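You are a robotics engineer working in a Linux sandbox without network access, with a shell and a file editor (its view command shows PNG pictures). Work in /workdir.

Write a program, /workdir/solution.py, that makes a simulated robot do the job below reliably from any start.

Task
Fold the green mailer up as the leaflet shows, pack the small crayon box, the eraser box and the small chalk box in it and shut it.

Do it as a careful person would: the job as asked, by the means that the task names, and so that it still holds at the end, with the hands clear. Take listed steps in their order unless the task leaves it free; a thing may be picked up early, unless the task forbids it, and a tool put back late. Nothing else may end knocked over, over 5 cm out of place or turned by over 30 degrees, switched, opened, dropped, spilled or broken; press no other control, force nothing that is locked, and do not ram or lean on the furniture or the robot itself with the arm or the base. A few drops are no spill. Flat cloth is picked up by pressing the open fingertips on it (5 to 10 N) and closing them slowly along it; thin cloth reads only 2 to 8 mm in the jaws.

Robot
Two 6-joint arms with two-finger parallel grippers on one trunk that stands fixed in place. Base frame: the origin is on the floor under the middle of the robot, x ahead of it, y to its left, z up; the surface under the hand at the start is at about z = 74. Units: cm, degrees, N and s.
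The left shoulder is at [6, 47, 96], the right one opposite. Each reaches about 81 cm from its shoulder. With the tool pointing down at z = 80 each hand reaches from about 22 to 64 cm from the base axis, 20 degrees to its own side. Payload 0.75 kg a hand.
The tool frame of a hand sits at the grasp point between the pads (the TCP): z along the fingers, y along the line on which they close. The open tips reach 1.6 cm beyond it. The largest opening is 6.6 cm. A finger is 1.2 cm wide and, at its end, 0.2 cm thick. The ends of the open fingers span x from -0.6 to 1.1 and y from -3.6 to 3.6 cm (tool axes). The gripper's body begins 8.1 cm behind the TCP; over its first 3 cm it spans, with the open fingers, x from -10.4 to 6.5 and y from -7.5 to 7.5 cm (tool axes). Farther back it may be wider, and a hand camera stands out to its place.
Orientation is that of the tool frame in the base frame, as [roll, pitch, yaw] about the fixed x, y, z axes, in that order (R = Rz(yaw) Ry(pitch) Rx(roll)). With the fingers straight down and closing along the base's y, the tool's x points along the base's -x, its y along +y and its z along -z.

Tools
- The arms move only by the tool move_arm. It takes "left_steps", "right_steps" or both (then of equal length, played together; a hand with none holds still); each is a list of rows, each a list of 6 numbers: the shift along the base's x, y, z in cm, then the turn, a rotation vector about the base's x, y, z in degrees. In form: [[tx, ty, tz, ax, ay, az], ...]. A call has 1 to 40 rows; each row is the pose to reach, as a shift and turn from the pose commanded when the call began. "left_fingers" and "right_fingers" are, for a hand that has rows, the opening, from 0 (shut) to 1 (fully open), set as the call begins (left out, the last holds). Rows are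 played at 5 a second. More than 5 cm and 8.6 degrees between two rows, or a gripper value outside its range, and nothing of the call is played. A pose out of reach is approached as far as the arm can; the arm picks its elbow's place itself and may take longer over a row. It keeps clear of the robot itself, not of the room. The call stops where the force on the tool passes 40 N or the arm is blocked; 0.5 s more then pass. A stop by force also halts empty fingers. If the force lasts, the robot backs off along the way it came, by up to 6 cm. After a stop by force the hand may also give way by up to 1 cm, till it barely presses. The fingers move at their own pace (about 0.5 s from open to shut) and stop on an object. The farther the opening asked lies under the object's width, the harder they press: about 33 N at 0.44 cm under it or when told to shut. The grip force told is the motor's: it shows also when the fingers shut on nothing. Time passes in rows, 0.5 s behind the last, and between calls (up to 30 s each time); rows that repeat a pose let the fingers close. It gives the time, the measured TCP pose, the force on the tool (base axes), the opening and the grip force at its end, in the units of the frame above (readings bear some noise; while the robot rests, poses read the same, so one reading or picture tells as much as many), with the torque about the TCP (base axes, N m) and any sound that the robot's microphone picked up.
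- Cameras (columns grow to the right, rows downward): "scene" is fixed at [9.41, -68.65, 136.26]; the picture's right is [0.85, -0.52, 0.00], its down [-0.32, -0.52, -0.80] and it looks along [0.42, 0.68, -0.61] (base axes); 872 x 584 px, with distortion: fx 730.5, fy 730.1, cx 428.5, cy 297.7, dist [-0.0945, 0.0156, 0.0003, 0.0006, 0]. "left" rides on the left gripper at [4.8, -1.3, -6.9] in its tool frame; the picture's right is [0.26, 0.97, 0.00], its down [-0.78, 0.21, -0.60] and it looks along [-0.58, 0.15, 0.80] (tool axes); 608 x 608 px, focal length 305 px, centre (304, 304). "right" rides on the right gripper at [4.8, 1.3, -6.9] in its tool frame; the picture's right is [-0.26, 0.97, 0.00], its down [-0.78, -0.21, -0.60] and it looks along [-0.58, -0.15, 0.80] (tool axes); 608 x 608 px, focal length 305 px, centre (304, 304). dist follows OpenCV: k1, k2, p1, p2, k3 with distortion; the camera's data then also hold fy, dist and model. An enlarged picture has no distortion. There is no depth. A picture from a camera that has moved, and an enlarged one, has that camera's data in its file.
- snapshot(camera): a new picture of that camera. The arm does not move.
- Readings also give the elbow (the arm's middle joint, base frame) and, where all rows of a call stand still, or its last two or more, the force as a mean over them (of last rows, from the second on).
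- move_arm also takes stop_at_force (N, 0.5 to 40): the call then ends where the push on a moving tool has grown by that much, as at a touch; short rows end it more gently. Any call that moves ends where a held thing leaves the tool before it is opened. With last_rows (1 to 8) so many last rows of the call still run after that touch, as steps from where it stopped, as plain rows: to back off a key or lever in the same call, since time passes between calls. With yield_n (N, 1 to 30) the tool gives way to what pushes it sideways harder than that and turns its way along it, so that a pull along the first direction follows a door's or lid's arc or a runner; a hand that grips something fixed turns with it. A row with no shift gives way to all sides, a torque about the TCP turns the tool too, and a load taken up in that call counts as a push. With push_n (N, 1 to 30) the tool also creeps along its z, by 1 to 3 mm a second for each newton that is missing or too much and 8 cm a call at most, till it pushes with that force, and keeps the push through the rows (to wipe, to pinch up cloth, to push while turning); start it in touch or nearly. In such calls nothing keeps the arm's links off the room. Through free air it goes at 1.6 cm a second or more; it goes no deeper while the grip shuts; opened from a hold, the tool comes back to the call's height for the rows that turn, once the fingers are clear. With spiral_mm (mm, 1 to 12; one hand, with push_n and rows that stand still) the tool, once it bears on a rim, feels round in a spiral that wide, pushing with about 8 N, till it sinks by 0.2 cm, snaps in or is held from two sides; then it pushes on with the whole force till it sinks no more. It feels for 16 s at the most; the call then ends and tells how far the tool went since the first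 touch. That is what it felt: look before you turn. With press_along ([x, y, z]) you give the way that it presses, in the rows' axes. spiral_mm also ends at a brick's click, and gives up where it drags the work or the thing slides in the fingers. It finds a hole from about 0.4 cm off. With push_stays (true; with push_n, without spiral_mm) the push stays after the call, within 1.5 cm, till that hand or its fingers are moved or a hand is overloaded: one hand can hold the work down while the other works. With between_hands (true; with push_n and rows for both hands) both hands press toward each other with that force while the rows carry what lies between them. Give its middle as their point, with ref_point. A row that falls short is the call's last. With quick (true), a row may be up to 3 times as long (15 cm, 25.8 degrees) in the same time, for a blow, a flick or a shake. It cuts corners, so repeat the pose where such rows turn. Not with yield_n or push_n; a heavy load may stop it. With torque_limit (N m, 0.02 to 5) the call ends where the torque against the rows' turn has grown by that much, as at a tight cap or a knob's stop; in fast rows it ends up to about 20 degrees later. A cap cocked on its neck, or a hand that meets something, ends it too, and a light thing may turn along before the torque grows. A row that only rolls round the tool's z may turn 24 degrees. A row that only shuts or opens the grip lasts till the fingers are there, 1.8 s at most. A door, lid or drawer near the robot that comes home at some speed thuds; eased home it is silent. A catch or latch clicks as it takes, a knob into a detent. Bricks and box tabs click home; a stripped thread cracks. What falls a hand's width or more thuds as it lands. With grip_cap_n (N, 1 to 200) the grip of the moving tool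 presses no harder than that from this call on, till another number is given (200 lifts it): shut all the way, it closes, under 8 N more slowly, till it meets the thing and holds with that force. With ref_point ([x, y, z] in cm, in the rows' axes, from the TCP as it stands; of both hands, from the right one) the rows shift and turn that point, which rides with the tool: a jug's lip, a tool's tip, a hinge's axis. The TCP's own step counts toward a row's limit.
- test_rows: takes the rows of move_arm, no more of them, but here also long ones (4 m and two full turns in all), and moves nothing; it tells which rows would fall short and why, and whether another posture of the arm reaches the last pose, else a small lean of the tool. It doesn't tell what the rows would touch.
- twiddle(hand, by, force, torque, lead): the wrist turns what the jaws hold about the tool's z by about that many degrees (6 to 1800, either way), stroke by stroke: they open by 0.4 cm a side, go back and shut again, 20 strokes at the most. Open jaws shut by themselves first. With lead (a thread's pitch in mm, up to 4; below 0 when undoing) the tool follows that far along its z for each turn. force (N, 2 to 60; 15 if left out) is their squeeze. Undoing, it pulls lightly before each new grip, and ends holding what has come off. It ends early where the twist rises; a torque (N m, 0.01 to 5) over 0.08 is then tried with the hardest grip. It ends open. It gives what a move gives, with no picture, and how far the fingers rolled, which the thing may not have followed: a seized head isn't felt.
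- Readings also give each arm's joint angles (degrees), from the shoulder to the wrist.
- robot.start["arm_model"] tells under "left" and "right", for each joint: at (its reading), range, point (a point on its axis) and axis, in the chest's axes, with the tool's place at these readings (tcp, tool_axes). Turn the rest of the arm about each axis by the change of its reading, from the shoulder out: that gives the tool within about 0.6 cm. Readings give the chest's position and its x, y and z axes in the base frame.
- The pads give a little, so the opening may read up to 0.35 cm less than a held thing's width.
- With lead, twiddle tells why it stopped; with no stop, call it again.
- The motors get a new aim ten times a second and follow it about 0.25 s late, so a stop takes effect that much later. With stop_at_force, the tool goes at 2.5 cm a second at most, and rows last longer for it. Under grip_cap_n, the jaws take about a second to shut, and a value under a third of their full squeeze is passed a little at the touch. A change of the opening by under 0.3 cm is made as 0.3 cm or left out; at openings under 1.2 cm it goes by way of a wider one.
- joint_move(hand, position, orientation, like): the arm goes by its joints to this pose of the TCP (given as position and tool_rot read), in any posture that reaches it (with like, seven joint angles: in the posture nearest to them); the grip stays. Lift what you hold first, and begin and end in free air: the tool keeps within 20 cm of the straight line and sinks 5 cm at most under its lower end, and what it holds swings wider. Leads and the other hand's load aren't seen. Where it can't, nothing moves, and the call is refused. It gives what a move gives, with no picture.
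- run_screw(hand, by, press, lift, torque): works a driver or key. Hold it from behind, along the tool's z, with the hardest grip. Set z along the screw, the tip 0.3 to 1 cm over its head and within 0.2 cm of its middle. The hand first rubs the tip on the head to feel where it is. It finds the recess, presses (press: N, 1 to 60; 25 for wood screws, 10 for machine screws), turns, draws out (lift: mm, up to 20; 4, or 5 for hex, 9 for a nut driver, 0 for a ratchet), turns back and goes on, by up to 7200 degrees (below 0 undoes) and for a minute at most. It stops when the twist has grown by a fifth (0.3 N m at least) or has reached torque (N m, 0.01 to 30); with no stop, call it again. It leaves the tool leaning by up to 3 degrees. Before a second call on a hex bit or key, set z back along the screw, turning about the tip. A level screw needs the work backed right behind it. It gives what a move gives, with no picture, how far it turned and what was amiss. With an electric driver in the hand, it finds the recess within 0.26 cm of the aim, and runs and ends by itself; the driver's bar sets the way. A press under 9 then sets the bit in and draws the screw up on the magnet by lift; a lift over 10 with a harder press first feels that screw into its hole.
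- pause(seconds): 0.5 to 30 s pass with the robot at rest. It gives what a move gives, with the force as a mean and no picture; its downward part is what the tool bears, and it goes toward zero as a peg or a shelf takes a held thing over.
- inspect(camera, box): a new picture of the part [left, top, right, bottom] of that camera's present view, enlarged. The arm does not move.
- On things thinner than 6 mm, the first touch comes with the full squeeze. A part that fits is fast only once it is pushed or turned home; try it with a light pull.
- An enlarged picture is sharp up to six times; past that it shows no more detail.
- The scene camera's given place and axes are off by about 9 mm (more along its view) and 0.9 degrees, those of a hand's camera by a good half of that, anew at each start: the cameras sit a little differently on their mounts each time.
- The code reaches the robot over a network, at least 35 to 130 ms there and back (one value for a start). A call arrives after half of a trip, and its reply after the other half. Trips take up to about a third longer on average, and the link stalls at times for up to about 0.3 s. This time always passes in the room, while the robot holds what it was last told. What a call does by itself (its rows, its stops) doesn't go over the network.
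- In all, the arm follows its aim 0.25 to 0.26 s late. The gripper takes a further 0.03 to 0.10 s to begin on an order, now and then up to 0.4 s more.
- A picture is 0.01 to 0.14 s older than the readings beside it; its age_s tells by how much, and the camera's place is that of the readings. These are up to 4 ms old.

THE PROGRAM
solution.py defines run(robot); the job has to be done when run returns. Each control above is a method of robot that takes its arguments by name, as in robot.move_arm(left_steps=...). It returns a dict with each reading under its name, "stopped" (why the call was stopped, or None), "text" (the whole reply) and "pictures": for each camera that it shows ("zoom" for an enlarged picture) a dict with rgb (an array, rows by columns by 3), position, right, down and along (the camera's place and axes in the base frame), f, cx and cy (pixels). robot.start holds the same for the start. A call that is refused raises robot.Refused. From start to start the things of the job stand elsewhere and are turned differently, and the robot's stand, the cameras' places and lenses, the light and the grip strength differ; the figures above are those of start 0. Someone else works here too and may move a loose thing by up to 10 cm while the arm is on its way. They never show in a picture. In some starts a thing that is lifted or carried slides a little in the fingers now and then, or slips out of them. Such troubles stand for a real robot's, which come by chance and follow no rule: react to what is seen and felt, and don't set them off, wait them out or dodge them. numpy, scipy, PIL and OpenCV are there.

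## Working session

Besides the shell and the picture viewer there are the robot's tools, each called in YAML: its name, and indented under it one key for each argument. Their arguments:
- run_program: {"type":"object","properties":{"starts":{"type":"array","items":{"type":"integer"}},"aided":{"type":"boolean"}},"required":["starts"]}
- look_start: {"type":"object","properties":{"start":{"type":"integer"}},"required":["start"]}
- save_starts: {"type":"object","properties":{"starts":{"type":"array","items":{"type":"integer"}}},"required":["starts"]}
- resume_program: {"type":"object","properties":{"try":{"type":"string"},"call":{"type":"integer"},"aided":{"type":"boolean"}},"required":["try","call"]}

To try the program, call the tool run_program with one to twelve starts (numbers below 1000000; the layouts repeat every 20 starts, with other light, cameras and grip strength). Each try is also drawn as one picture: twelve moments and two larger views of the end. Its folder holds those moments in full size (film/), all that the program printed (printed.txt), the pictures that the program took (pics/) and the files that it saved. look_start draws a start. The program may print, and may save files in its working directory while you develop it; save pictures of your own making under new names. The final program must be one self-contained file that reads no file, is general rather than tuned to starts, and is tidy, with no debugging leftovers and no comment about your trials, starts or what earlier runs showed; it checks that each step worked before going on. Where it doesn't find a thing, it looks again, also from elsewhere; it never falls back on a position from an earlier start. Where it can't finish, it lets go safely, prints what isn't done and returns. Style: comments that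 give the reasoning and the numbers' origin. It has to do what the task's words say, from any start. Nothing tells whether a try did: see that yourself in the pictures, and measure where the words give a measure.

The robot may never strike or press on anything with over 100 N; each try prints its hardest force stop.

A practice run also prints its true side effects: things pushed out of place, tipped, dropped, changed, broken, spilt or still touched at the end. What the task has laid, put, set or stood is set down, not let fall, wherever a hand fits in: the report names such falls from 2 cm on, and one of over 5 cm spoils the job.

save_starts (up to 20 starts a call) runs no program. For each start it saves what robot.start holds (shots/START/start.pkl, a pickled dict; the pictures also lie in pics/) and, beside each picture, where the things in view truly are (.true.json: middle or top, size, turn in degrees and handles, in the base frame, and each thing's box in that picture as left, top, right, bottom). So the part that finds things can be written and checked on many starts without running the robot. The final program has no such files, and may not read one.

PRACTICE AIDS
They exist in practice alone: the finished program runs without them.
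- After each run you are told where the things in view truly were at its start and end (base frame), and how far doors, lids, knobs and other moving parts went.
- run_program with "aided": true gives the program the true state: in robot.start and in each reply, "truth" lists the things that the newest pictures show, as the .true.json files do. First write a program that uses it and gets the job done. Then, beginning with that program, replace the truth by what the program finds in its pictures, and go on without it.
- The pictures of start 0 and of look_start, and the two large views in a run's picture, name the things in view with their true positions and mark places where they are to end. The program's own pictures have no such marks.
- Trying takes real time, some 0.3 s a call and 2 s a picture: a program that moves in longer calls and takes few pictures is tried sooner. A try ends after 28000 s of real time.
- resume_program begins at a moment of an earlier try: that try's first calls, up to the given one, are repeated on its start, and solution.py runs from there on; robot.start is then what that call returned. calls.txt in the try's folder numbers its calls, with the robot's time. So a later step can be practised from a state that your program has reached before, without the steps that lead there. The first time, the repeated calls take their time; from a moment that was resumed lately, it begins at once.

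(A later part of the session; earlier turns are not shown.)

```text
truly, parts that move: green mailer left outer wall turns from 90 (shut) to 0 (open) degrees: -0 at the start, -0 to 90.5 on the way, 89.5 at the end; green mailer back wall turns from 90 (shut) to 0 (open) degrees: -0 at the start, -0.1 to 138.9 on the way, 91.3 at the end; green mailer front wall turns from 90 (shut) to 0 (open) degrees: 0 at the start, 0 to 142.6 on the way, 89.1 at the end; green mailer left back ear turns from 90 (shut) to 0 (open) degrees: 0 at the start, -1.1 to 134.5 on the way, 89.4 at the end; green mailer left front ear turns from 90 (shut) to 0 (open) degrees: -0 at the start, -12.8 to 152.2 on the way, 89.4 at the end; green mailer left wall top turns from 90 (shut) to 0 (open) degrees: -0 at the start, -0 to 99.6 on the way, 93.9 at the end; green mailer left inner wall turns from 90 (shut) to 0 (open) degrees: -0 at the start, -0 to 110.9 on the way, 85.4 at the end; green mailer right outer wall turns from 90 (shut) to 0 (open) degrees: -0 at the start, -0.1 to 90.5 on the way, 89.5 at the end

start 205: the program ran to its end; ended at 981 s after 497 calls; force stops 0; side effects: none; picture: runs/104_start205/film.png
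truly, at the start (base frame, cm): green mailer middle [39.0, -13.7, 74.1], turned -60.0 degrees; small crayon box middle [53.8, 33.5, 75.2], turned -33.0 degrees; green mailer inside top [39.3, -13.5, 74.3], turned -60.0 degrees; eraser box middle [48.7, 26.5, 75.2], turned -33.0 degrees; small chalk box middle [44.0, 20.1, 75.2], turned -33.0 degrees; green mailer left front ear middle [26.5, -8.0, 74.1], turned to -0.0 degrees (shut 90.0, open 0.0); green mailer left outer wall middle [32.8, -3.1, 74.1], turned to -0.0 degrees (shut 90.0, open 0.0); green mailer left wall top middle [31.1, -0.3, 74.1], turned to -0.0 degrees (shut 90.0, open 0.0); green mailer left inner wall middle [29.5, 2.4, 74.1], turned to -0.0 degrees (shut 90.0, open 0.0); green mailer front wall middle [32.0, -17.8, 74.1], turned to 0.0 degrees (shut 90.0, open 0.0); green mailer left back ear middle [40.1, 0.0, 74.1], turned to 0.0 degrees (shut 90.0, open 0.0); supply tray middle [48.7, 26.5, 74.5], turned -36.0 degrees; green mailer back wall middle [45.9, -9.6, 74.1], turned to -0.0 degrees (shut 90.0, open 0.0); green mailer left lid wing middle [47.5, 3.3, 74.1], turned to 0.0 degrees (shut 90.0, open 0.0); green mailer right front ear middle [37.8, -27.4, 74.1], turned to -0.0 degrees (shut 90.0, open 0.0); green mailer right outer wall middle [45.2, -24.3, 74.1], turned to -0.0 degrees (shut 90.0, open 0.0)
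truly, at the end (base frame, cm): green mailer right wall top middle [37.3, -19.1, 79.9], turned to 93.4 degrees (shut 90.0, open 0.0); green mailer left wall top middle [31.8, -2.0, 79.9], turned to 93.8 degrees (shut 90.0, open 0.0); green mailer right outer wall middle [37.4, -19.4, 77.1], turned to 89.5 degrees (shut 90.0, open 0.0); green mailer left outer wall middle [31.7, -1.6, 77.1], turned to 89.5 degrees (shut 90.0, open 0.0); green mailer right inner wall middle [37.2, -18.8, 77.1], turned to 85.9 degrees (shut 90.0, open 0.0); green mailer right lid wing middle [37.2, -18.3, 77.6], turned to 91.1 degrees (shut 90.0, open 0.0); green mailer left lid wing middle [32.1, -2.7, 77.6], turned to 90.8 degrees (shut 90.0, open 0.0); green mailer left inner wall middle [31.9, -2.3, 77.1], turned to 85.5 degrees (shut 90.0, open 0.0); green mailer left front ear middle [29.0, -2.9, 76.9], turned to 89.4 degrees (shut 90.0, open 0.0); green mailer lid middle [34.6, -10.5, 79.7], turned to 91.4 degrees (shut 90.0, open 0.0); green mailer back wall middle [39.4, -9.0, 77.1], turned to 91.2 degrees (shut 90.0, open 0.0); green mailer tuck flap middle [29.9, -12.0, 76.9], turned to 88.2 degrees (shut 90.0, open 0.0); green mailer front wall middle [29.6, -12.1, 77.0], turned to 89.2 degrees (shut 90.0, open 0.0); day cup middle [46.0, -52.4, 75.5], turned -90.0 degrees; day cup middle [53.0, -50.3, 75.5], turned -90.0 degrees; supply tray middle [48.7, 26.5, 74.5], turned -36.0 degrees
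truly, parts that move: green mailer left front ear turns from 90 (shut) to 0 (open) degrees: -0 at the start, -11.3 to 147.6 on the way, 89.4 at the end; green mailer left outer wall turns from 90 (shut) to 0 (open) degrees: -0 at the start, -0 to 90.5 on the way, 89.5 at the end; green mailer left wall top turns from 90 (shut) to 0 (open) degrees: -0 at the start, -0 to 99.6 on the way, 93.8 at the end; green mailer left inner wall turns from 90 (shut) to 0 (open) degrees: -0 at the start, -0.1 to 109.8 on the way, 85.5 at the end; green mailer front wall turns from 90 (shut) to 0 (open) degrees: 0 at the start, 0 to 141.9 on the way, 89.2 at the end; green mailer left back ear turns from 90 (shut) to 0 (open) degrees: 0 at the start, -1.2 to 133.6 on the way, 89.4 at the end; green mailer back wall turns from 90 (shut) to 0 (open) degrees: -0 at the start, -0 to 137.9 on the way, 91.2 at the end; green mailer left lid wing turns from 90 (shut) to 0 (open) degrees: 0 at the start, 0 to 157.6 on the way, 90.8 at the end

start 207: the program ran to its end; ended at 967 s after 496 calls; force stops 0; side effects: none; picture: runs/104_start207/film.png
truly, at the start (base frame, cm): green mailer middle [29.5, -10.8, 74.1], turned -86.0 degrees; small crayon box middle [32.7, 33.5, 75.2], turned 20.0 degrees; green mailer inside top [29.9, -10.7, 74.3], turned -86.0 degrees; eraser box middle [35.3, 25.3, 75.2], turned 20.0 degrees; small chalk box middle [37.7, 17.7, 75.2], turned 20.0 degrees; green mailer back wall middle [37.6, -10.3, 74.1], turned to -0.0 degrees (shut 90.0, open 0.0); green mailer left back ear middle [36.7, 1.0, 74.1], turned to 0.0 degrees (shut 90.0, open 0.0); green mailer left outer wall middle [28.8, 1.5, 74.1], turned to -0.0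 degrees (shut 90.0, open 0.0); green mailer left lid wing middle [44.8, 0.5, 74.1], turned to 0.0 degrees (shut 90.0, open 0.0); green mailer left wall top middle [28.6, 4.7, 74.1], turned to -0.0 degrees (shut 90.0, open 0.0); green mailer lid middle [45.5, -9.8, 74.1], turned to -0.0 degrees (shut 90.0, open 0.0); green mailer left inner wall middle [28.4, 7.8, 74.1], turned to -0.0 degrees (shut 90.0, open 0.0); green mailer left front ear middle [20.9, 0.0, 74.1], turned to -0.0 degrees (shut 90.0, open 0.0); green mailer front wall middle [21.5, -11.3, 74.1], turned to 0.0 degrees (shut 90.0, open 0.0); green mailer right back ear middle [38.1, -21.5, 74.1], turned to 0.0 degrees (shut 90.0, open 0.0); green mailer tuck flap middle [53.0, -9.3, 74.1], turned to -0.0 degrees (shut 90.0, open 0.0)
truly, at the end (base frame, cm): green mailer middle [33.4, -10.1, 74.1], turned -73.0 degrees; green mailer right wall top middle [36.1, -18.7, 79.9], turned to 93.3 degrees (shut 90.0, open 0.0); green mailer left wall top middle [30.7, -1.5, 79.9], turned to 93.9 degrees (shut 90.0, open 0.0); green mailer right outer wall middle [36.2, -19.0, 77.1], turned to 89.5 degrees (shut 90.0, open 0.0); green mailer left outer wall middle [30.7, -1.2, 77.1], turned to 89.5 degrees (shut 90.0, open 0.0); green mailer right inner wall middle [36.0, -18.4, 77.1], turned to 86.0 degrees (shut 90.0, open 0.0); green mailer right lid wing middle [35.9, -17.8, 77.6], turned to 93.9 degrees (shut 90.0, open 0.0); green mailer left lid wing middle [31.1, -2.3, 77.6], turned to 90.7 degrees (shut 90.0, open 0.0); green mailer left inner wall middle [30.9, -1.8, 77.1], turned to 85.4 degrees (shut 90.0, open 0.0); supply tray middle [35.3, 25.3, 74.5], turned 17.0 degrees; green mailer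 lid middle [33.5, -10.1, 79.7], turned to 91.4 degrees (shut 90.0, open 0.0); green mailer back wall middle [38.3, -8.6, 77.1], turned to 91.2 degrees (shut 90.0, open 0.0); green mailer tuck flap middle [28.8, -11.5, 76.9], turned to 88.1 degrees (shut 90.0, open 0.0); green mailer front wall middle [28.5, -11.6, 77.0], turned to 89.2 degrees (shut 90.0, open 0.0); day cup middle [48.0, -50.3, 75.5], turned -90.0 degrees; day cup middle [41.0, -52.4, 75.5], turned -90.0 degrees
truly, parts that move: green mailer back wall turns from 90 (shut) to 0 (open) degrees: -0 at the start, -0.1 to 139.7 on the way, 91.2 at the end; green mailer left back ear turns from 90 (shut) to 0 (open) degrees: 0 at the start, -1.1 to 133.3 on the way, 89.4 at the end; green mailer left outer wall turns from 90 (shut) to 0 (open) degrees: -0 at the start, -0 to 90.5 on the way, 89.5 at the end; green mailer left lid wing turns from 90 (shut) to 0 (open) degrees: 0 at the start, 0 to 155.6 on the way, 90.7 at the end; green mailer left wall top turns from 90 (shut) to 0 (open) degrees: -0 at the start, -0 to 99.5 on the way, 93.9 at the end; green mailer lid turns from 90 (shut) to 0 (open) degrees: -0 at the start, -2.9 to 91.4 on the way, 91.4 at the end; green mailer left inner wall turns from 90 (shut) to 0 (open) degrees: -0 at the start, -0 to 110.1 on the way, 85.4 at the end; green mailer left front ear turns from 90 (shut) to 0 (open) degrees: -0 at the start, -13.2 to 152.3 on the way, 89.4 at the end

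start 209: the program ran to its end; ended at 1388 s after 697 calls; force stops 0; side effects: none; picture: runs/104_start209/film.png
truly, at the start (base frame, cm): green mailer middle [41.2, -10.6, 74.1], turned -123.0 degrees; small crayon box middle [38.6, 18.7, 75.2], turned 101.0 degrees; green mailer inside top [41.6, -10.8, 74.3], turned -123.0 degrees; eraser box middle [47.1, 19.9, 75.2], turned 101.0 degrees; small chalk box middle [55.0, 20.9, 75.2], turned 101.0 degrees; green mailer front wall middle [34.5, -6.1, 74.1], turned to 0.0 degrees (shut 90.0, open 0.0); green mailer right front ear middle [28.4, -15.6, 74.1], turned to -0.0 degrees (shut 90.0, open 0.0); supply tray middle [47.1, 19.9, 74.5], turned 98.0 degrees; green mailer right outer wall middle [34.5, -20.8, 74.1], turned to -0.0 degrees (shut 90.0, open 0.0); green mailer left front ear middle [40.8, 3.2, 74.1], turned to -0.0 degrees (shut 90.0, open 0.0); green mailer right wall top middle [32.7, -23.5, 74.1], turned to -0.0 degrees (shut 90.0, open 0.0); green mailer back wall middle [48.0, -15.0, 74.1], turned to -0.0 degrees (shut 90.0, open 0.0); green mailer left outer wall middle [48.0, -0.3, 74.1], turned to -0.0 degrees (shut 90.0, open 0.0); green mailer right back ear middle [41.6, -24.3, 74.1], turned to 0.0 degrees (shut 90.0, open 0.0); green mailer right inner wall middle [31.0, -26.1, 74.1], turned to -0.0 degrees (shut 90.0, open 0.0); green mailer left wall top middle [49.8, 2.4, 74.1], turned to -0.0 degrees (shut 90.0, open 0.0)
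truly, at the end (base frame, cm): green mailer middle [33.3, -20.4, 74.1], turned -94.0 degrees; small crayon box middle [38.6, 18.7, 75.2], turned 101.0 degrees; green mailer inside top [33.7, -20.5, 74.3], turned -94.0 degrees; eraser box middle [47.1, 19.9, 75.2], turned 101.0 degrees; small chalk box middle [55.0, 20.9, 75.2], turned 101.0 degrees; green mailer right lid wing middle [37.5, -31.1, 85.0], turned to 0.3 degrees (shut 90.0, open 0.0); green mailer tuck flap middle [38.0, -20.8, 92.5], turned to -0.0 degrees (shut 90.0, open 0.0); green mailer left lid wing middle [39.0, -10.5, 85.0], turned to 0.6 degrees (shut 90.0, open 0.0); green mailer right wall top middle [32.6, -29.4, 79.9], turned to 93.3 degrees (shut 90.0, open 0.0); green mailer lid middle [38.2, -20.8, 84.9], turned to 1.3 degrees (shut 90.0, open 0.0); green mailer right back ear middle [35.5, -29.6, 76.9], turned to 89.4 degrees (shut 90.0, open 0.0); green mailer right outer wall middle [32.6, -29.8, 77.1], turned to 89.5 degrees (shut 90.0, open 0.0); green mailer right inner wall middle [32.6, -29.1, 77.1], turned to 86.0 degrees (shut 90.0, open 0.0); green mailer left inner wall middle [34.6, -3.5, 77.2], turned to 0.6 degrees (shut 90.0, open 0.0); green mailer right front ear middle [29.7, -29.2, 76.9], turned to 89.4 degrees (shut 90.0, open 0.0); green mailer left back ear middle [38.1, -9.9, 76.9], turned to 31.1 degrees (shut 90.0, open 0.0)
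truly, parts that move: green mailer front wall turns from 90 (shut) to 0 (open) degrees: 0 at the start, 0 to 142.9 on the way, 89.4 at the end; green mailer right front ear turns from 90 (shut) to 0 (open) degrees: -0 at the start, -13.4 to 153 on the way, 89.4 at the end; green mailer right outer wall turns from 90 (shut) to 0 (open) degrees: -0 at the start, -0.1 to 90.5 on the way, 89.5 at the end; green mailer left front ear turns from 90 (shut) to 0 (open) degrees: -0 at the start, -13.4 to 111.2 on the way, 63.4 at the end; green mailer right wall top turns from 90 (shut) to 0 (open) degrees: -0 at the start, -0 to 96 on the way, 93.3 at the end; green mailer back wall turns from 90 (shut) to 0 (open) degrees: -0 at the start, -0.1 to 138.6 on the way, 90.3 at the end; green mailer left outer wall turns from 90 (shut) to 0 (open) degrees: -0 at the start, -0 to 5.1 on the way, 3.1 at the end; green mailer right back ear turns from 90 (shut) to 0 (open) degrees: 0 at the start, -21.1 to 134.7 on the way, 89.4 at the end
Trouble at 'roll the left side wall': the left side wall does not click home
Trouble at 'roll the left side wall': the left side wall does not click home
Trouble at 'roll the left side wall': the left side wall does not click home
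Trouble at 'roll the left side wall': the left side wall does not click home
Trouble at 'roll the left side wall': the left side wall does not click home
Trouble at 'roll the left side wall': the left side wall does not click home
Not done: roll the left side wall; pack the eraser box; pack the chalk box; pack the crayon box; leave the wings room beside the boxes; fold the left wing in; fold the right wing in; fold the tuck; shut the lid

start 210: the program ran to its end; ended at 1284 s after 598 calls; force stops 0; side effects: none; picture: runs/104_start210/film.png
truly, at the start (base frame, cm): green mailer middle [29.8, -20.5, 74.1], turned -75.0 degrees; small crayon box middle [41.5, 9.4, 75.2], turned -133.0 degrees; green mailer inside top [30.2, -20.4, 74.3], turned -75.0 degrees; eraser box middle [35.6, 15.6, 75.2], turned -133.0 degrees; small chalk box middle [30.1, 21.4, 75.2], turned -133.0 degrees; green mailer back wall middle [37.7, -18.5, 74.1], turned to -0.0 degrees (shut 90.0, open 0.0); green mailer right back ear middle [40.3, -29.4, 74.1], turned to 0.0 degrees (shut 90.0, open 0.0); green mailer right outer wall middle [32.9, -32.4, 74.1], turned to -0.0 degrees (shut 90.0, open 0.0); green mailer lid middle [45.3, -16.5, 74.1], turned to -0.0 degrees (shut 90.0, open 0.0); green mailer front wall middle [22.1, -22.5, 74.1], turned to 0.0 degrees (shut 90.0, open 0.0); green mailer right wall top middle [33.7, -35.5, 74.1], turned to -0.0 degrees (shut 90.0, open 0.0); green mailer right lid wing middle [47.9, -26.5, 74.1], turned to 0.0 degrees (shut 90.0, open 0.0); green mailer left back ear middle [34.7, -7.7, 74.1], turned to 0.0 degrees (shut 90.0, open 0.0); green mailer right front ear middle [25.0, -33.4, 74.1], turned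 to -0.0 degrees (shut 90.0, open 0.0); green mailer left outer wall middle [26.8, -8.7, 74.1], turned to -0.0 degrees (shut 90.0, open 0.0); green mailer right inner wall middle [34.5, -38.6, 74.1], turned to -0.0 degrees (shut 90.0, open 0.0)
truly, at the end (base frame, cm): green mailer middle [32.5, -19.8, 74.1], turned -89.0 degrees; small crayon box middle [41.5, 9.4, 75.2], turned -133.0 degrees; green mailer inside top [32.9, -19.8, 74.3], turned -89.0 degrees; eraser box middle [35.6, 15.6, 75.2], turned -133.0 degrees; small chalk box middle [30.1, 21.4, 75.2], turned -133.0 degrees; green mailer left lid wing middle [39.3, -9.3, 84.8], turned to 0.4 degrees (shut 90.0, open 0.0); green mailer tuck flap middle [40.7, -19.6, 92.2], turned to 0.0 degrees (shut 90.0, open 0.0); green mailer lid middle [39.5, -19.6, 84.8], turned to 1.3 degrees (shut 90.0, open 0.0); green mailer right lid wing middle [39.8, -29.9, 84.8], turned to 0.2 degrees (shut 90.0, open 0.0); green mailer left back ear middle [35.8, -10.2, 77.3], turned to 75.6 degrees (shut 90.0, open 0.0); green mailer right inner wall middle [32.9, -37.1, 77.0], turned to 0.4 degrees (shut 90.0, open 0.0); green mailer left front ear middle [29.0, -10.8, 77.2], turned to 87.9 degrees (shut 90.0, open 0.0); green mailer left wall top middle [32.1, -4.3, 74.2], turned to 0.8 degrees (shut 90.0, open 0.0); green mailer left outer wall middle [32.2, -7.5, 74.2], turned to 0.4 degrees (shut 90.0, open 0.0); green mailer left inner wall middle [32.1, -1.2, 74.3], turned to 0.2 degrees (shut 90.0, open 0.0); green mailer right front ear middle [27.3, -31.2, 76.9], turned to 0.8 degrees (shut 90.0, open 0.0)
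truly, parts that move: green mailer back wall turns from 90 (shut) to 0 (open) degrees: -0 at the start, -0 to 139 on the way, 82.5 at the end; green mailer right back ear turns from 90 (shut) to 0 (open) degrees: 0 at the start, -21.1 to 110.6 on the way, 62.5 at the end; green mailer right outer wall turns from 90 (shut) to 0 (open) degrees: -0 at the start, -0 to 2.9 on the way, 0.7 at the end; green mailer lid turns from 90 (shut) to 0 (open) degrees: -0 at the start, -0.1 to 6 on the way, 1.3 at the end; green mailer front wall turns from 90 (shut) to 0 (open) degrees: 0 at the start, 0 to 141.6 on the way, 82.8 at the end; green mailer right wall top turns from 90 (shut) to 0 (open) degrees: -0 at the start, -0 to 91.4 on the way, 50.6 at the end; green mailer right lid wing turns from 90 (shut) to 0 (open) degrees: 0 at the start, 0 to 0.3 on the way, 0.2 at the end; green mailer left back ear turns from 90 (shut) to 0 (open) degrees: 0 at the start, -1.2 to 133.6 on the way, 75.6 at the end
Trouble at 'roll the right side wall': the right side wall does not click home
Trouble at 'roll the right side wall': the right side wall does not click home
Trouble at 'roll the right side wall': the right side wall does not click home
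Trouble at 'roll the right side wall': the right side wall does not click home
Trouble at 'roll the right side wall': the right side wall does not click home
Trouble at 'roll the right side wall': the right side wall does not click home
Not done: roll the right side wall; roll the left side wall; pack the eraser box; pack the chalk box; pack the crayon box; leave the wings room beside the boxes; fold the left wing in; fold the right wing in; fold the tuck; shut the lid

start 211: the program ran to its end; ended at 682 s after 377 calls; force stops 0; side effects: none; picture: runs/104_start211/film.png
truly, at the start (base frame, cm): green mailer middle [37.8, -23.2, 74.1], turned -115.0 degrees; small crayon box middle [33.3, 10.4, 75.2], turned 107.0 degrees; green mailer inside top [38.2, -23.4, 74.3], turned -115.0 degrees; eraser box middle [41.7, 12.5, 75.2], turned 107.0 degrees; small chalk box middle [49.4, 14.5, 75.2], turned 107.0 degrees; supply tray middle [41.7, 12.5, 74.5], turned 104.0 degrees; green mailer left front ear middle [35.3, -9.7, 74.1], turned to -0.0 degrees (shut 90.0, open 0.0); green mailer left inner wall middle [45.6, -6.3, 74.1], turned to -0.0 degrees (shut 90.0, open 0.0); green mailer left wall top middle [44.3, -9.2, 74.1], turned to -0.0 degrees (shut 90.0, open 0.0); green mailer front wall middle [30.5, -19.9, 74.1], turned to 0.0 degrees (shut 90.0, open 0.0); green mailer left outer wall middle [42.9, -12.1, 74.1], turned to -0.0 degrees (shut 90.0, open 0.0); green mailer back wall middle [45.1, -26.6, 74.1], turned to -0.0 degrees (shut 90.0, open 0.0); green mailer left back ear middle [49.7, -16.3, 74.1], turned to 0.0 degrees (shut 90.0, open 0.0); green mailer right outer wall middle [32.7, -34.3, 74.1], turned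 to -0.0 degrees (shut 90.0, open 0.0); green mailer right front ear middle [25.9, -30.1, 74.1], turned to -0.0 degrees (shut 90.0, open 0.0); green mailer right back ear middle [40.3, -36.7, 74.1], turned to 0.0 degrees (shut 90.0, open 0.0)
truly, at the end (base frame, cm): green mailer middle [31.1, -20.9, 74.1], turned -91.0 degrees; small crayon box middle [33.3, 10.4, 75.2], turned 107.0 degrees; green mailer inside top [31.5, -20.9, 74.3], turned -91.0 degrees; eraser box middle [41.7, 12.5, 75.2], turned 107.0 degrees; small chalk box middle [49.4, 14.5, 75.2], turned 107.0 degrees; green mailer left lid wing middle [38.6, -10.7, 84.7], turned to 0.5 degrees (shut 90.0, open 0.0); green mailer tuck flap middle [40.0, -21.0, 92.1], turned to -0.0 degrees (shut 90.0, open 0.0); green mailer lid middle [38.5, -21.0, 84.7], turned to -0.0 degrees (shut 90.0, open 0.0); green mailer right inner wall middle [31.0, -32.2, 81.4], turned to 24.5 degrees (shut 90.0, open 0.0); green mailer right lid wing middle [38.3, -31.3, 84.7], turned to 0.2 degrees (shut 90.0, open 0.0); green mailer right wall top middle [30.9, -34.0, 78.8], turned to 54.1 degrees (shut 90.0, open 0.0); green mailer left back ear middle [34.8, -11.4, 77.3], turned to 75.8 degrees (shut 90.0, open 0.0); green mailer left front ear middle [28.1, -11.7, 77.1], turned to 86.4 degrees (shut 90.0, open 0.0); green mailer right front ear middle [27.8, -30.0, 77.1], turned to 86.5 degrees (shut 90.0, open 0.0); green mailer right outer wall middle [31.0, -32.2, 76.3], turned to 48.1 degrees (shut 90.0, open 0.0); green mailer left wall top middle [31.3, -5.4, 74.2], turned to 0.2 degrees (shut 90.0, open 0.0)
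truly, parts that move: green mailer left front ear turns from 90 (shut) to 0 (open) degrees: -0 at the start, -14.4 to 148.4 on the way, 86.4 at the end; green mailer left inner wall turns from 90 (shut) to 0 (open) degrees: -0 at the start, -0 to 0.2 on the way, 0 at the end; green mailer left wall top turns from 90 (shut) to 0 (open) degrees: -0 at the start, -0.2 to 0.3 on the way, 0.2 at the end; green mailer front wall turns from 90 (shut) to 0 (open) degrees: 0 at the start, 0 to 143.3 on the way, 84.4 at the end; green mailer left outer wall turns from 90 (shut) to 0 (open) degrees: -0 at the start, -0.1 to 9 on the way, 0.4 at the end; green mailer back wall turns from 90 (shut) to 0 (open) degrees: -0 at the start, -0.1 to 137.6 on the way, 78.1 at the end; green mailer left back ear turns from 90 (shut) to 0 (open) degrees: 0 at the start, -1.2 to 131.3 on the way, 75.8 at the end; green mailer right outer wall turns from 90 (shut) to 0 (open) degrees: -0 at the start, -0 to 90.3 on the way, 48.1 at the end
Trouble at 'roll the right side wall': the mailer does not look as it should
Trouble at 'roll the right side wall': the mailer does not look as it should
Trouble at 'roll the right side wall': the mailer does not look as it should
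Trouble at 'roll the right side wall': the mailer does not look as it should
Trouble at 'roll the right side wall': a pose is out of reach
Trouble at 'roll the right side wall': a pose is out of reach
Not done: roll the right side wall; roll the left side wall; pack the eraser box; pack the chalk box; pack the crayon box; leave the wings room beside the boxes; fold the left wing in; fold the right wing in; fold the tuck; shut the lid

start 214: the program ran to its end; ended at 962 s after 479 calls; force stops 0; side effects: none; picture: runs/104_start214/film.png
truly, at the start (base frame, cm): green mailer middle [33.2, -15.7, 74.1], turned -94.0 degrees; small crayon box middle [46.6, 25.6, 75.2], turned 93.0 degrees; green mailer inside top [33.6, -15.7, 74.3], turned -94.0 degrees; eraser box middle [55.2, 25.5, 75.2], turned 93.0 degrees; small chalk box middle [63.2, 25.5, 75.2], turned 93.0 degrees; supply tray middle [55.2, 25.5, 74.5], turned 90.0 degrees; green mailer left outer wall middle [34.0, -3.5, 74.1], turned to -0.0 degrees (shut 90.0, open 0.0); green mailer front wall middle [25.2, -15.1, 74.1], turned to -0.0 degrees (shut 90.0, open 0.0); green mailer back wall middle [41.2, -16.3, 74.1], turned to -0.0 degrees (shut 90.0, open 0.0); green mailer left front ear middle [26.1, -3.9, 74.1], turned to -0.0 degrees (shut 90.0, open 0.0); green mailer left back ear middle [41.9, -5.0, 74.1], turned to 0.0 degrees (shut 90.0, open 0.0); green mailer left wall top middle [34.3, -0.3, 74.1], turned to -0.0 degrees (shut 90.0, open 0.0); green mailer left inner wall middle [34.5, 2.9, 74.1], turned to -0.0 degrees (shut 90.0, open 0.0); green mailer right outer wall middle [32.3, -27.9, 74.1], turned to -0.0 degrees (shut 90.0, open 0.0); green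 mailer lid middle [49.1, -16.8, 74.1], turned to -0.0 degrees (shut 90.0, open 0.0); green mailer right front ear middle [24.5, -26.4, 74.1], turned to -0.0 degrees (shut 90.0, open 0.0)
truly, at the end (base frame, cm): green mailer right wall top middle [36.0, -19.6, 79.9], turned to 93.7 degrees (shut 90.0, open 0.0); green mailer left wall top middle [30.4, -2.5, 79.9], turned to 93.9 degrees (shut 90.0, open 0.0); green mailer right outer wall middle [36.1, -20.0, 77.1], turned to 89.5 degrees (shut 90.0, open 0.0); green mailer left outer wall middle [30.3, -2.2, 77.1], turned to 89.5 degrees (shut 90.0, open 0.0); green mailer right inner wall middle [35.9, -19.3, 77.1], turned to 85.6 degrees (shut 90.0, open 0.0); green mailer right front ear middle [33.2, -20.5, 76.9], turned to 89.4 degrees (shut 90.0, open 0.0); green mailer right lid wing middle [35.8, -18.7, 77.6], turned to 94.0 degrees (shut 90.0, open 0.0); green mailer left inner wall middle [30.5, -2.9, 77.1], turned to 85.4 degrees (shut 90.0, open 0.0); green mailer left lid wing middle [30.8, -3.3, 77.6], turned to 91.9 degrees (shut 90.0, open 0.0); green mailer lid middle [33.2, -11.1, 79.7], turned to 91.4 degrees (shut 90.0, open 0.0); green mailer back wall middle [38.0, -9.5, 77.1], turned to 91.3 degrees (shut 90.0, open 0.0); green mailer tuck flap middle [28.5, -12.6, 76.9], turned to 88.2 degrees (shut 90.0, open 0.0); green mailer front wall middle [28.3, -12.7, 77.0], turned to 89.1 degrees (shut 90.0, open 0.0); day cup middle [51.0, -52.4, 75.5], turned -90.0 degrees; day cup middle [58.0, -50.3, 75.5], turned -90.0 degrees; day cup middle [51.0, -59.7, 75.5], turned -90.0 degrees
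truly, parts that move: green mailer left outer wall turns from 90 (shut) to 0 (open) degrees: -0 at the start, -0 to 90.5 on the way, 89.5 at the end; green mailer front wall turns from 90 (shut) to 0 (open) degrees: -0 at the start, -0 to 142.9 on the way, 89.1 at the end; green mailer back wall turns from 90 (shut) to 0 (open) degrees: -0 at the start, -0.1 to 138.8 on the way, 91.3 at the end; green mailer left front ear turns from 90 (shut) to 0 (open) degrees: -0 at the start, -13.5 to 151.1 on the way, 89.4 at the end; green mailer left back ear turns from 90 (shut) to 0 (open) degrees: 0 at the start, -1.1 to 136.4 on the way, 89.4 at the end; green mailer left wall top turns from 90 (shut) to 0 (open) degrees: -0 at the start, -0 to 99.5 on the way, 93.9 at the end; green mailer left inner wall turns from 90 (shut) to 0 (open) degrees: -0 at the start, -0.1 to 110.5 on the way, 85.4 at the end; green mailer right outer wall turns from 90 (shut) to 0 (open) degrees: -0 at the start, -0 to 90.5 on the way, 89.5 at the end

start 216: the program ran to its end; ended at 1018 s after 524 calls; force stops 0; side effects: none; picture: runs/104_start216/film.png
truly, at the start (base frame, cm): green mailer middle [34.5, -13.4, 74.1], turned -51.0 degrees; small crayon box middle [35.4, 15.9, 75.2], turned 131.0 degrees; green mailer inside top [34.9, -13.1, 74.3], turned -51.0 degrees; eraser box middle [42.1, 21.3, 75.2], turned 131.0 degrees; small chalk box middle [48.4, 26.3, 75.2], turned 131.0 degrees; supply tray middle [42.1, 21.3, 74.5], turned 128.0 degrees; green mailer left lid wing middle [40.6, 4.6, 74.1], turned to 0.0 degrees (shut 90.0, open 0.0); green mailer left back ear middle [33.7, 0.3, 74.1], turned to 0.0 degrees (shut 90.0, open 0.0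); green mailer left front ear middle [21.4, -9.5, 74.1], turned to -0.0 degrees (shut 90.0, open 0.0); green mailer left outer wall middle [26.9, -3.8, 74.1], turned to -0.0 degrees (shut 90.0, open 0.0); green mailer front wall middle [28.3, -18.4, 74.1], turned to 0.0 degrees (shut 90.0, open 0.0); green mailer left wall top middle [24.9, -1.3, 74.1], turned to -0.0 degrees (shut 90.0, open 0.0); green mailer left inner wall middle [22.9, 1.2, 74.1], turned to -0.0 degrees (shut 90.0, open 0.0); green mailer tuck flap middle [52.9, 1.2, 74.1], turned to -0.0 degrees (shut 90.0, open 0.0); green mailer back wall middle [40.9, -8.4, 74.1], turned to -0.0 degrees (shut 90.0, open 0.0); green mailer lid middle [47.0, -3.5, 74.1], turned to -0.0 degrees (shut 90.0, open 0.0)
truly, at the end (base frame, cm): green mailer middle [33.5, -10.2, 74.1], turned -72.0 degrees; green mailer left wall top middle [30.8, -1.6, 79.9], turned to 93.8 degrees (shut 90.0, open 0.0); green mailer right wall top middle [36.2, -18.8, 79.9], turned to 93.2 degrees (shut 90.0, open 0.0); green mailer right outer wall middle [36.3, -19.1, 77.1], turned to 89.5 degrees (shut 90.0, open 0.0); green mailer left outer wall middle [30.6, -1.3, 77.1], turned to 89.5 degrees (shut 90.0, open 0.0); green mailer right inner wall middle [36.1, -18.5, 77.1], turned to 86.1 degrees (shut 90.0, open 0.0); green mailer left inner wall middle [30.9, -2.0, 77.1], turned to 85.5 degrees (shut 90.0, open 0.0); green mailer right lid wing middle [36.0, -18.0, 77.6], turned to 91.9 degrees (shut 90.0, open 0.0); green mailer left front ear middle [27.9, -2.5, 76.9], turned to 89.4 degrees (shut 90.0, open 0.0); green mailer left lid wing middle [31.1, -2.5, 77.6], turned to 93.3 degrees (shut 90.0, open 0.0); green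 mailer right front ear middle [33.4, -19.7, 76.9], turned to 89.4 degrees (shut 90.0, open 0.0); green mailer lid middle [33.5, -10.2, 79.7], turned to 91.4 degrees (shut 90.0, open 0.0); supply tray middle [42.1, 21.3, 74.5], turned 128.0 degrees; green mailer tuck flap middle [28.8, -11.7, 76.9], turned to 88.2 degrees (shut 90.0, open 0.0); green mailer front wall middle [28.5, -11.8, 77.0], turned to 89.1 degrees (shut 90.0, open 0.0); green mailer back wall middle [38.3, -8.7, 77.1], turned to 91.3 degrees (shut 90.0, open 0.0)
truly, parts that move: green mailer left lid wing turns from 90 (shut) to 0 (open) degrees: 0 at the start, -1.8 to 159.8 on the way, 93.3 at the end; green mailer left back ear turns from 90 (shut) to 0 (open) degrees: 0 at the start, -1.1 to 134.6 on the way, 89.4 at the end; green mailer left front ear turns from 90 (shut) to 0 (open) degrees: -0 at the start, -11.3 to 152.5 on the way, 89.4 at the end; green mailer left outer wall turns from 90 (shut) to 0 (open) degrees: -0 at the start, -0 to 90.5 on the way, 89.5 at the end; green mailer front wall turns from 90 (shut) to 0 (open) degrees: 0 at the start, 0 to 141.9 on the way, 89.1 at the end; green mailer left wall top turns from 90 (shut) to 0 (open) degrees: -0 at the start, -0 to 99.4 on the way, 93.8 at the end; green mailer left inner wall turns from 90 (shut) to 0 (open) degrees: -0 at the start, -0.1 to 110.1 on the way, 85.5 at the end; green mailer tuck flap turns from 90 (shut) to 0 (open) degrees: -0 at the start, -2.3 to 120.7 on the way, 88.2 at the end
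Trouble at 'pack the eraser box': stopped in row 1 (left hand): the held thing left the tool; the commanded pose is now the measured one

start 217: the program ran to its end; ended at 997 s after 504 calls; force stops 0; side effects: none; picture: runs/104_start217/film.png
truly, at the start (base frame, cm): green mailer middle [37.8, -14.4, 74.1], turned -95.0 degrees; small crayon box middle [51.6, 22.6, 75.2], turned -80.0 degrees; green mailer inside top [38.2, -14.5, 74.3], turned -95.0 degrees; eraser box middle [43.1, 21.5, 75.2], turned -80.0 degrees; small chalk box middle [35.2, 20.5, 75.2], turned -80.0 degrees; supply tray middle [43.1, 21.5, 74.5], turned -83.0 degrees; green mailer left inner wall middle [39.5, 4.1, 74.1], turned to -0.0 degrees (shut 90.0, open 0.0); green mailer left wall top middle [39.2, 1.0, 74.1], turned to -0.0 degrees (shut 90.0, open 0.0); green mailer front wall middle [29.8, -13.7, 74.1], turned to 0.0 degrees (shut 90.0, open 0.0); green mailer left outer wall middle [38.9, -2.2, 74.1], turned to -0.0 degrees (shut 90.0, open 0.0); green mailer left front ear middle [30.9, -2.5, 74.1], turned to -0.0 degrees (shut 90.0, open 0.0); green mailer left back ear middle [46.7, -3.9, 74.1], turned to 0.0 degrees (shut 90.0, open 0.0); green mailer back wall middle [45.9, -15.2, 74.1], turned to -0.0 degrees (shut 90.0, open 0.0); green mailer right front ear middle [28.9, -24.9, 74.1], turned to -0.0 degrees (shut 90.0, open 0.0); green mailer right outer wall middle [36.7, -26.6, 74.1], turned to -0.0 degrees (shut 90.0, open 0.0); green mailer right wall top middle [36.4, -29.9, 74.1], turned to -0.0 degrees (shut 90.0, open 0.0)
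truly, at the end (base frame, cm): green mailer middle [33.9, -10.4, 74.1], turned -72.0 degrees; green mailer left wall top middle [31.1, -1.9, 79.9], turned to 93.8 degrees (shut 90.0, open 0.0); green mailer right wall top middle [36.6, -19.0, 79.9], turned to 93.3 degrees (shut 90.0, open 0.0); green mailer right outer wall middle [36.7, -19.4, 77.1], turned to 89.5 degrees (shut 90.0, open 0.0); green mailer left outer wall middle [31.0, -1.5, 77.1], turned to 89.5 degrees (shut 90.0, open 0.0); green mailer right lid wing middle [36.5, -18.2, 77.6], turned to 90.1 degrees (shut 90.0, open 0.0); green mailer right inner wall middle [36.5, -18.7, 77.1], turned to 86.0 degrees (shut 90.0, open 0.0); green mailer left inner wall middle [31.2, -2.2, 77.1], turned to 85.5 degrees (shut 90.0, open 0.0); green mailer left lid wing middle [31.5, -2.7, 77.6], turned to 92.2 degrees (shut 90.0, open 0.0); green mailer left front ear middle [28.3, -2.8, 76.9], turned to 89.4 degrees (shut 90.0, open 0.0); green mailer lid middle [33.9, -10.4, 79.7], turned to 91.5 degrees (shut 90.0, open 0.0); supply tray middle [43.1, 21.5, 74.5], turned -83.0 degrees; green mailer back wall middle [38.7, -8.9, 77.1], turned to 91.2 degrees (shut 90.0, open 0.0); green mailer tuck flap middle [29.2, -11.9, 76.9], turned to 88.1 degrees (shut 90.0, open 0.0); green mailer front wall middle [28.9, -12.0, 77.0], turned to 89.2 degrees (shut 90.0, open 0.0); day cup middle [46.0, -57.4, 75.5], turned -90.0 degrees
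truly, parts that move: green mailer left inner wall turns from 90 (shut) to 0 (open) degrees: -0 at the start, -0.1 to 110 on the way, 85.5 at the end; green mailer left wall top turns from 90 (shut) to 0 (open) degrees: -0 at the start, -0 to 99.4 on the way, 93.8 at the end; green mailer front wall turns from 90 (shut) to 0 (open) degrees: 0 at the start, 0 to 143 on the way, 89.2 at the end; green mailer left outer wall turns from 90 (shut) to 0 (open) degrees: -0 at the start, -0 to 90.5 on the way, 89.5 at the end; green mailer left front ear turns from 90 (shut) to 0 (open) degrees: -0 at the start, -13.7 to 153.1 on the way, 89.4 at the end; green mailer left back ear turns from 90 (shut) to 0 (open) degrees: 0 at the start, -1.2 to 132.7 on the way, 89.4 at the end; green mailer back wall turns from 90 (shut) to 0 (open) degrees: -0 at the start, -0.1 to 137.6 on the way, 91.2 at the end; green mailer right front ear turns from 90 (shut) to 0 (open) degrees: -0 at the start, -13.7 to 144.1 on the way, 89.4 at the end

start 218: the program ran to its end; ended at 1003 s after 486 calls; force stops 0; side effects: none; picture: runs/104_start218/film.png
truly, at the start (base frame, cm): green mailer middle [36.1, -26.6, 74.1], turned -58.0 degrees; small crayon box middle [44.1, 9.0, 75.2], turned -94.0 degrees; green mailer inside top [36.5, -26.3, 74.3], turned -58.0 degrees; eraser box middle [35.6, 10.0, 75.2], turned -94.0 degrees; small chalk box middle [27.6, 10.9, 75.2], turned -94.0 degrees; green mailer right back ear middle [48.8, -31.8, 74.1], turned to 0.0 degrees (shut 90.0, open 0.0); green mailer right outer wall middle [42.7, -36.9, 74.1], turned to -0.0 degrees (shut 90.0, open 0.0); green mailer back wall middle [43.0, -22.2, 74.1], turned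 to -0.0 degrees (shut 90.0, open 0.0); green mailer right wall top middle [44.4, -39.6, 74.1], turned to -0.0 degrees (shut 90.0, open 0.0); green mailer right front ear middle [35.5, -40.3, 74.1], turned to -0.0 degrees (shut 90.0, open 0.0); green mailer right lid wing middle [55.2, -26.7, 74.1], turned to 0.0 degrees (shut 90.0, open 0.0); green mailer right inner wall middle [46.1, -42.3, 74.1], turned to -0.0 degrees (shut 90.0, open 0.0); green mailer front wall middle [29.4, -30.8, 74.1], turned to 0.0 degrees (shut 90.0, open 0.0); green mailer lid middle [49.6, -18.0, 74.1], turned to -0.0 degrees (shut 90.0, open 0.0); supply tray middle [35.6, 10.0, 74.5], turned -97.0 degrees; green mailer left back ear middle [36.8, -12.8, 74.1], turned to 0.0 degrees (shut 90.0, open 0.0)
truly, at the end (base frame, cm): green mailer middle [34.2, -10.8, 74.1], turned -73.0 degrees; green mailer right wall top middle [36.8, -19.5, 79.9], turned to 93.6 degrees (shut 90.0, open 0.0); green mailer left wall top middle [31.6, -2.2, 79.9], turned to 93.9 degrees (shut 90.0, open 0.0); supply tray middle [35.6, 10.0, 74.5], turned -97.0 degrees; green mailer right outer wall middle [36.9, -19.8, 77.1], turned to 89.5 degrees (shut 90.0, open 0.0); green mailer left outer wall middle [31.5, -1.9, 77.1], turned to 89.5 degrees (shut 90.0, open 0.0); green mailer right inner wall middle [36.7, -19.1, 77.1], turned to 85.7 degrees (shut 90.0, open 0.0); green mailer right lid wing middle [36.6, -18.5, 77.6], turned to 93.7 degrees (shut 90.0, open 0.0); green mailer left inner wall middle [31.7, -2.5, 77.1], turned to 85.4 degrees (shut 90.0, open 0.0); green mailer left lid wing middle [32.0, -3.0, 77.6], turned to 92.5 degrees (shut 90.0, open 0.0); green mailer lid middle [34.3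, -10.8, 79.7], turned to 91.4 degrees (shut 90.0, open 0.0); green mailer front wall middle [29.3, -12.3, 77.0], turned to 89.2 degrees (shut 90.0, open 0.0); green mailer back wall middle [39.1, -9.4, 77.1], turned to 91.3 degrees (shut 90.0, open 0.0); mailer leaflet middle [76.7, -21.5, 87.3], turned -105.0 degrees; day cup middle [53.0, -65.3, 75.5], turned -90.0 degrees; day cup middle [46.0, -67.4, 75.5], turned -90.0 degrees
truly, parts that move: green mailer right back ear turns from 90 (shut) to 0 (open) degrees: 0 at the start, -21 to 132.2 on the way, 89.4 at the end; green mailer right outer wall turns from 90 (shut) to 0 (open) degrees: -0 at the start, -0 to 90.5 on the way, 89.5 at the end; green mailer back wall turns from 90 (shut) to 0 (open) degrees: -0 at the start, -0 to 139.4 on the way, 91.3 at the end; green mailer right wall top turns from 90 (shut) to 0 (open) degrees: -0 at the start, -0 to 96.9 on the way, 93.6 at the end; green mailer right front ear turns from 90 (shut) to 0 (open) degrees: -0 at the start, -13.3 to 148.5 on the way, 89.4 at the end; green mailer right lid wing turns from 90 (shut) to 0 (open) degrees: 0 at the start, 0 to 163.3 on the way, 93.7 at the end; green mailer right inner wall turns from 90 (shut) to 0 (open) degrees: -0 at the start, -0 to 107.3 on the way, 85.7 at the end; green mailer front wall turns from 90 (shut) to 0 (open) degrees: 0 at the start, 0 to 142.8 on the way, 89.2 at the end
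```

```bash
cd /workdir; diff -r old/src_088 src -x __pycache__ -x l_close.py; cat src/i_sides.py
```

```text
diff -r -x __pycache__ -x l_close.py old/src_088/d_hands.py src/d_hands.py
91c91,93
<             self.command = forward(self.side, q - sag + self.lead * play * self.friction)
---
>             wanted = forward(self.side, q - sag + self.lead * play * self.friction)
>             # Where joints reverse, the lead adds to the step; what exceeds a row's limits is left to the next row.
>             self.command = self.command.toward(wanted, 1 / max(1, *(self.command.gap(wanted) / vec(4.9, 8.4))))
diff -r -x __pycache__ -x l_close.py old/src_088/g_work.py src/g_work.py
133a134,137
>             if part == "tuck" and self.angles["tuck"] > 30:
>                 # The spring of a bent tuck outweighs the mailer and would swing it up, so the bend is taken out first.
>                 back = [grip(side, part, dict(back=90, tuck=a)).shifted(0, 0, -0.35) for a in (30, 0, -35)]
>                 self.go({side: back}, step=2, rest=SETTING_ROWS)
from h_walls import *

# ----------------------------------------------------------------------------------------------
# Ears and side walls: one hand holds the mailer, the other works at its own end
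# ----------------------------------------------------------------------------------------------

# For each wall's ear: the hand's lean, the height of the push, and (ear's angle, hand's turn) on the way.
EAR_PATHS = {"back": (50, 1.3, ((-25, 15), (0, 15), (45, 10), (90, 0), (115, -6), (136, -12))),
             "front": (30, 2.3, ((-25, 10), (0, 10), (45, 5), (90, 0), (115, 0), (134, 0), (146, 0)))}


def ear_name(wall, side):
    return "ear" + wall[0].upper() + END[side]


def ear_push(side, wall, wall_angle, angle, yaw):
    lean, height, _ = EAR_PATHS[wall]
    toward, ear = 1 if wall == "back" else -1, ear_name(wall, "right")
    point = folded({wall: wall_angle, ear: angle})[ear]((9 + 3.7, toward * (5.15 + height), -0.55))
    return sided(side, Pose(point, rz(toward * yaw) @ ry(lean) @ CAM_RIGHT))


def fold_ears(work, side):
    """Shut fingers push each ear to 135 degrees, from where it springs back to about 76."""
    ears = [ear_name(wall, side) for wall in EAR_PATHS]
    for _ in range(3):
        todo = [wall for wall in EAR_PATHS if work.angles[ear_name(wall, side)] < 55]
        if not todo:
            return
        # The mailer is turned so that the working wrist stays clear of its stops and of its straight pose.
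        work.hold(OTHER[side], "front", on_table(33, -20.3, -95 if side == "left" else -88))
        work.approach(side, sided(side, WATCH), FULL_OPENING, "back", *ears)
        for wall in todo:
            path = [ear_push(side, wall, work.angles[wall], *k) for k in EAR_PATHS[wall][2]]
            work.go({side: work.route(side, backed(path[0], 6)) + path[:1]}, {side: 0}, free=True)
            work.go({side: path[1:]}, step=1.5)
            work.go({side: path[-1].shifted(work.lag(side, 0.8))}, rest=SETTING_ROWS)
            work.go({side: path[4:1:-1] + [backed(path[2], 8)]}, step=1.5, free=True)
            work.angles[ear_name(wall, side)] = 0.58 * EAR_PATHS[wall][2][-1][0]
        work.watch(side)
        work.look(*ears)
    raise Trouble(f"the {side} ears do not stay in")


def under_flap(side, x, z):
    return sided(side, finger_at((x, -1.5, z), ry(45) @ CAM_FRONT, FULL_OPENING, (1, 0, 0)))


def raise_flap(work, side):
    """The holding hand tips the mailer by 9 degrees, so that a finger gets under the flap. That finger stands
    the outer wall up and bends the rest over its top. It pushes close to the top, so that the first of the two
    creases there takes the fold: only then will the inner wall reach down to its slot."""
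    holder, end = OTHER[side], END[side]
    work.approach(side, under_flap(side, 24, 8), FULL_OPENING, "front")
    level, edge = work.at(holder), vec(-9.3, 0, 0)
    tipped = sided(side, Pose(edge, ry(-9)) @ Pose(-edge) @ sided(side, level.shifted(0, 0, 0.5)))
    work.go({holder: tipped, side: under_flap(side, 24.5, 2.6)}, step=1.5)
    work.go({side: under_flap(side, 18, 1.9)}, step=1.5)
    # The fingertip stays at nearly one spot of the flap, bent or not: sliding down it, it would buckle the flap.
    bent = dict(topR=work.angles["top" + end], innerR=work.angles["inner" + end])
    arc = [under_flap(side, *folded({"outerR": a, **bent})["innerR"]((spot, 0, 0))[::2])
           for a, spot in ((18, 18.1), (38, 17.9), (55, 17.7), (72, 17.6), (88, 17.6))]
    over = [under_flap(side, 9.3 - 2.7 * sin(a), 5.84 + 2.7 * cos(a)) for a in (25, 50, 75, 96)]
    work.go({holder: level, side: arc[0]}, step=1)
    work.go({side: arc[1:] + over}, step=1.5)
    work.go({side: over[-1].shifted(work.lag(side, 0.5) * (1, 0, 1))}, rest=SETTING_ROWS)
    work.go({side: [under_flap(side, *k) for k in ((7.4, 7.7), (9.3, 8.4), (13, 7.5), (19, 8))]}, step=2.5, free=True)
    work.angles.update({"outer" + end: 50, "top" + end: 55, "inner" + end: 8})
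    work.watch(side)
    work.look("front", *(name + end for name in ("outer", "top", "inner")))


def astride(side, x, z, opening=FULL_OPENING, lean=0, roll=0, finger=-1):
    """The fingers on both sides of the side wall, placed by the inner (-1) or the outer (1) one. A hand that
    leans has to roll as well, or its wrist would meet its stop."""
    point = (x, -1.8 - (finger > 0) * roll / 18, z)
    return sided(side, finger_at(point, ry(lean) @ rz(-roll) @ CAM_BACK, opening, (finger, 0, 0)))


def lay_over(work, side):
    """The inner finger pushes on the flap, so that the outer wall stands up and the rest lies over the ears."""
    rest, top, inner = (work.angles[name + END[side]] for name in ("outer", "top", "inner"))

    def on_inner(outer, lean, roll):
        x, _, z = folded(dict(outerR=outer, topR=top, innerR=inner))["innerR"]((19.0, 0, -0.3))
        return astride(side, x, z, lean=lean, roll=roll)

    start = on_inner(rest - 25, 8, 24)
    work.travel(side, start.shifted(-2 * SIDE[side], 0, 2), FULL_OPENING)
    path = [start, on_inner(rest, 8, 15), on_inner(rest / 2 + 48, 5, 0), on_inner(96, 5, 0), astride(side, 5.9, 4.9, lean=6)]
    work.go({side: path}, step=1.5)


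def lay_over_curled(work, side):
    """A flap that has sprung out again stays curled, and pressing on it would drag the ears along.
    So the outer finger stands the wall up, while the inner one passes over the flap."""
    x, _, z = folded(dict(outerR=work.angles["outer" + END[side]]))["outerR"]((15.14, 0, 0))
    start, nearly = (astride(side, *k, lean=20, roll=27, finger=1) for k in ((x + 0.7, z - 0.7), (10.6, 4.6)))
    work.travel(side, start.shifted(0, 0, 4), FULL_OPENING)
    work.go({side: [start, nearly]}, step=1)
    work.go({side: astride(side, 9.4, 4.6, 3.9, 14, 14, finger=1)}, {side: 3.9}, step=1)


def clamp(work, side):
    """The jaws press the inner wall against the outer one; both and the ears between them then read 0.85 cm.
    Its tab drags on the bottom and has to rise by 0.4 cm: so they grip low, and rock to lift the inner pad."""
    hand = work.hands[side]
    for _ in range(4):
        height = 0.9 + np.clip(work.lag(side, 2)[2], -0.5, 0)
        work.go({side: astride(side, 8.45, height, 0.85, -5)}, {side: 0}, step=1, rest=3, grip_cap_n=200)
        if hand.opening > 1.15:
            work.go({side: astride(side, 8.45, 1.0, 0.85, 7)}, step=1, rest=2)
        if not 1.15 < hand.opening < 3:
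            break
        work.go({side: astride(side, 8.45, height, 0.85, 0)}, {side: hand.opening + 0.8}, step=1, rest=2)
    return 0.6 < hand.opening <= 1.15


def draw_down(work, side):
    """With a light grip the pads slide down the two walls, and take the inner one along till its tab clicks."""
    hand = work.hands[side]
    work.go({side: astride(side, 8.45, 0.9 - hand.depth(14), 0.85, -5)}, {side: 0}, step=0.5, rest=3, grip_cap_n=10)
    for squeeze in (12, 18):
        if "click" in work.heard:
            return
        work.go({side: astride(side, 8.45, 0.9, 0.85)}, {side: 1.6}, step=1, rest=2)
        work.go({side: astride(side, 8.45, 2.0, 0.85, 4)}, step=1)
        work.go({side: work.at(side)}, {side: 0}, rest=5, grip_cap_n=squeeze)
        work.go({side: astride(side, 8.45, 1.2 - hand.depth(1.4 * squeeze), 0.85, -6)}, step=0.5, rest=2)


def roll_flap(work, side):
    """The inner finger pushes the inner wall down inside, and the jaws clamp it and draw it home."""
    end, hand = END[side], work.hands[side]
    (lay_over_curled if side in work.curled else lay_over)(work, side)
    work.curled.add(side)
    work.go({side: [astride(side, 5.9, 4.6, 3.9, 3), astride(side, 6.1, 1.6, 3.9)]}, {side: 3.9}, step=1)
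    work.go({side: astride(side, 6.9, 0.9, 2.8, -5)}, {side: 2.8}, step=1)
    if clamp(work, side):
        draw_down(work, side)
    work.go({side: work.tip(side)}, {side: hand.opening + 2.2}, step=1, rest=2, grip_cap_n=200)
    work.go({side: [astride(side, 8.3, 8, 0.85), astride(side, 15, 10, 0.85, 10, 20)]}, free=True)
    work.angles.update({"outer" + end: 90, "top" + end: 80, "inner" + end: 100, "earF" + end: 90, "earB" + end: 90})


def press_home(work, side):
    """A press on the wall's top drives the tab through its slot; it clicks 0.5 cm below the first touch."""
    def above(x, z):
        return sided(side, Pose((x, -1.5, z), ry(50) @ CAM_FRONT))

    work.go({side: work.route(side, above(9, 8.5)) + [above(7.4, 6.3)]}, {side: 0}, free=True)
    work.go({side: above(7.4, 5.2 - work.hands[side].depth(12))}, step=0.5, rest=2)
    work.go({side: [above(7.4, 6.5), above(9, 8.5)]}, step=1.5, free=True)
    work.angles.update({"top" + END[side]: 88, "inner" + END[side]: 92})


def fold_side(work, side):
    holder, end = OTHER[side], END[side]
    creases = [name + end for name in ("outer", "top", "inner")]
    work.heard = ""
    for _ in range(4):
        if work.angles["outer" + end] < 35:
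            work.hold(holder, "lid", on_table(33, -20.3, -93))
            raise_flap(work, side)
            if work.angles["outer" + end] < 35:
                continue
        # With its flap up the mailer can come nearer to the tray, and so into the left arm's reach.
        work.hold(holder, "lid", on_table(33, -20.3, -93) if side == "right" else on_table(35, -10, -90))
        work.approach(side, sided(side, WATCH), 6.6, "front", *creases)
        if 35 <= work.angles["outer" + end] < 80:
            roll_flap(work, side)
            work.watch(side)
            work.look("front", *creases, or_else=[dict(zip(creases, (51, 48, 62)))])
        if work.angles["outer" + end] >= 80:
            press_home(work, side)
            if "click" in work.heard:
                return
            set_front_upright(work, side)
    raise Trouble(f"the {side} side wall does not click home")


def set_front_upright(work, side):
    """The tab only finds its slot while the front wall stands upright, and that may have sunk outward."""
    def before(y, z):
        return sided(side, Pose((6, y, z), ry(15) @ CAM_BACK))

    work.go({side: work.route(side, before(-8.5, 7.5)) + [before(-8.5, 4.5)]}, {side: 0}, free=True)
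    work.go({side: before(-5.7, 4.5)}, step=1, rest=2)
    work.go({side: [before(-8, 4.5), before(-8, 9)]}, step=2, free=True)
    work.angles["front"] = 90
```

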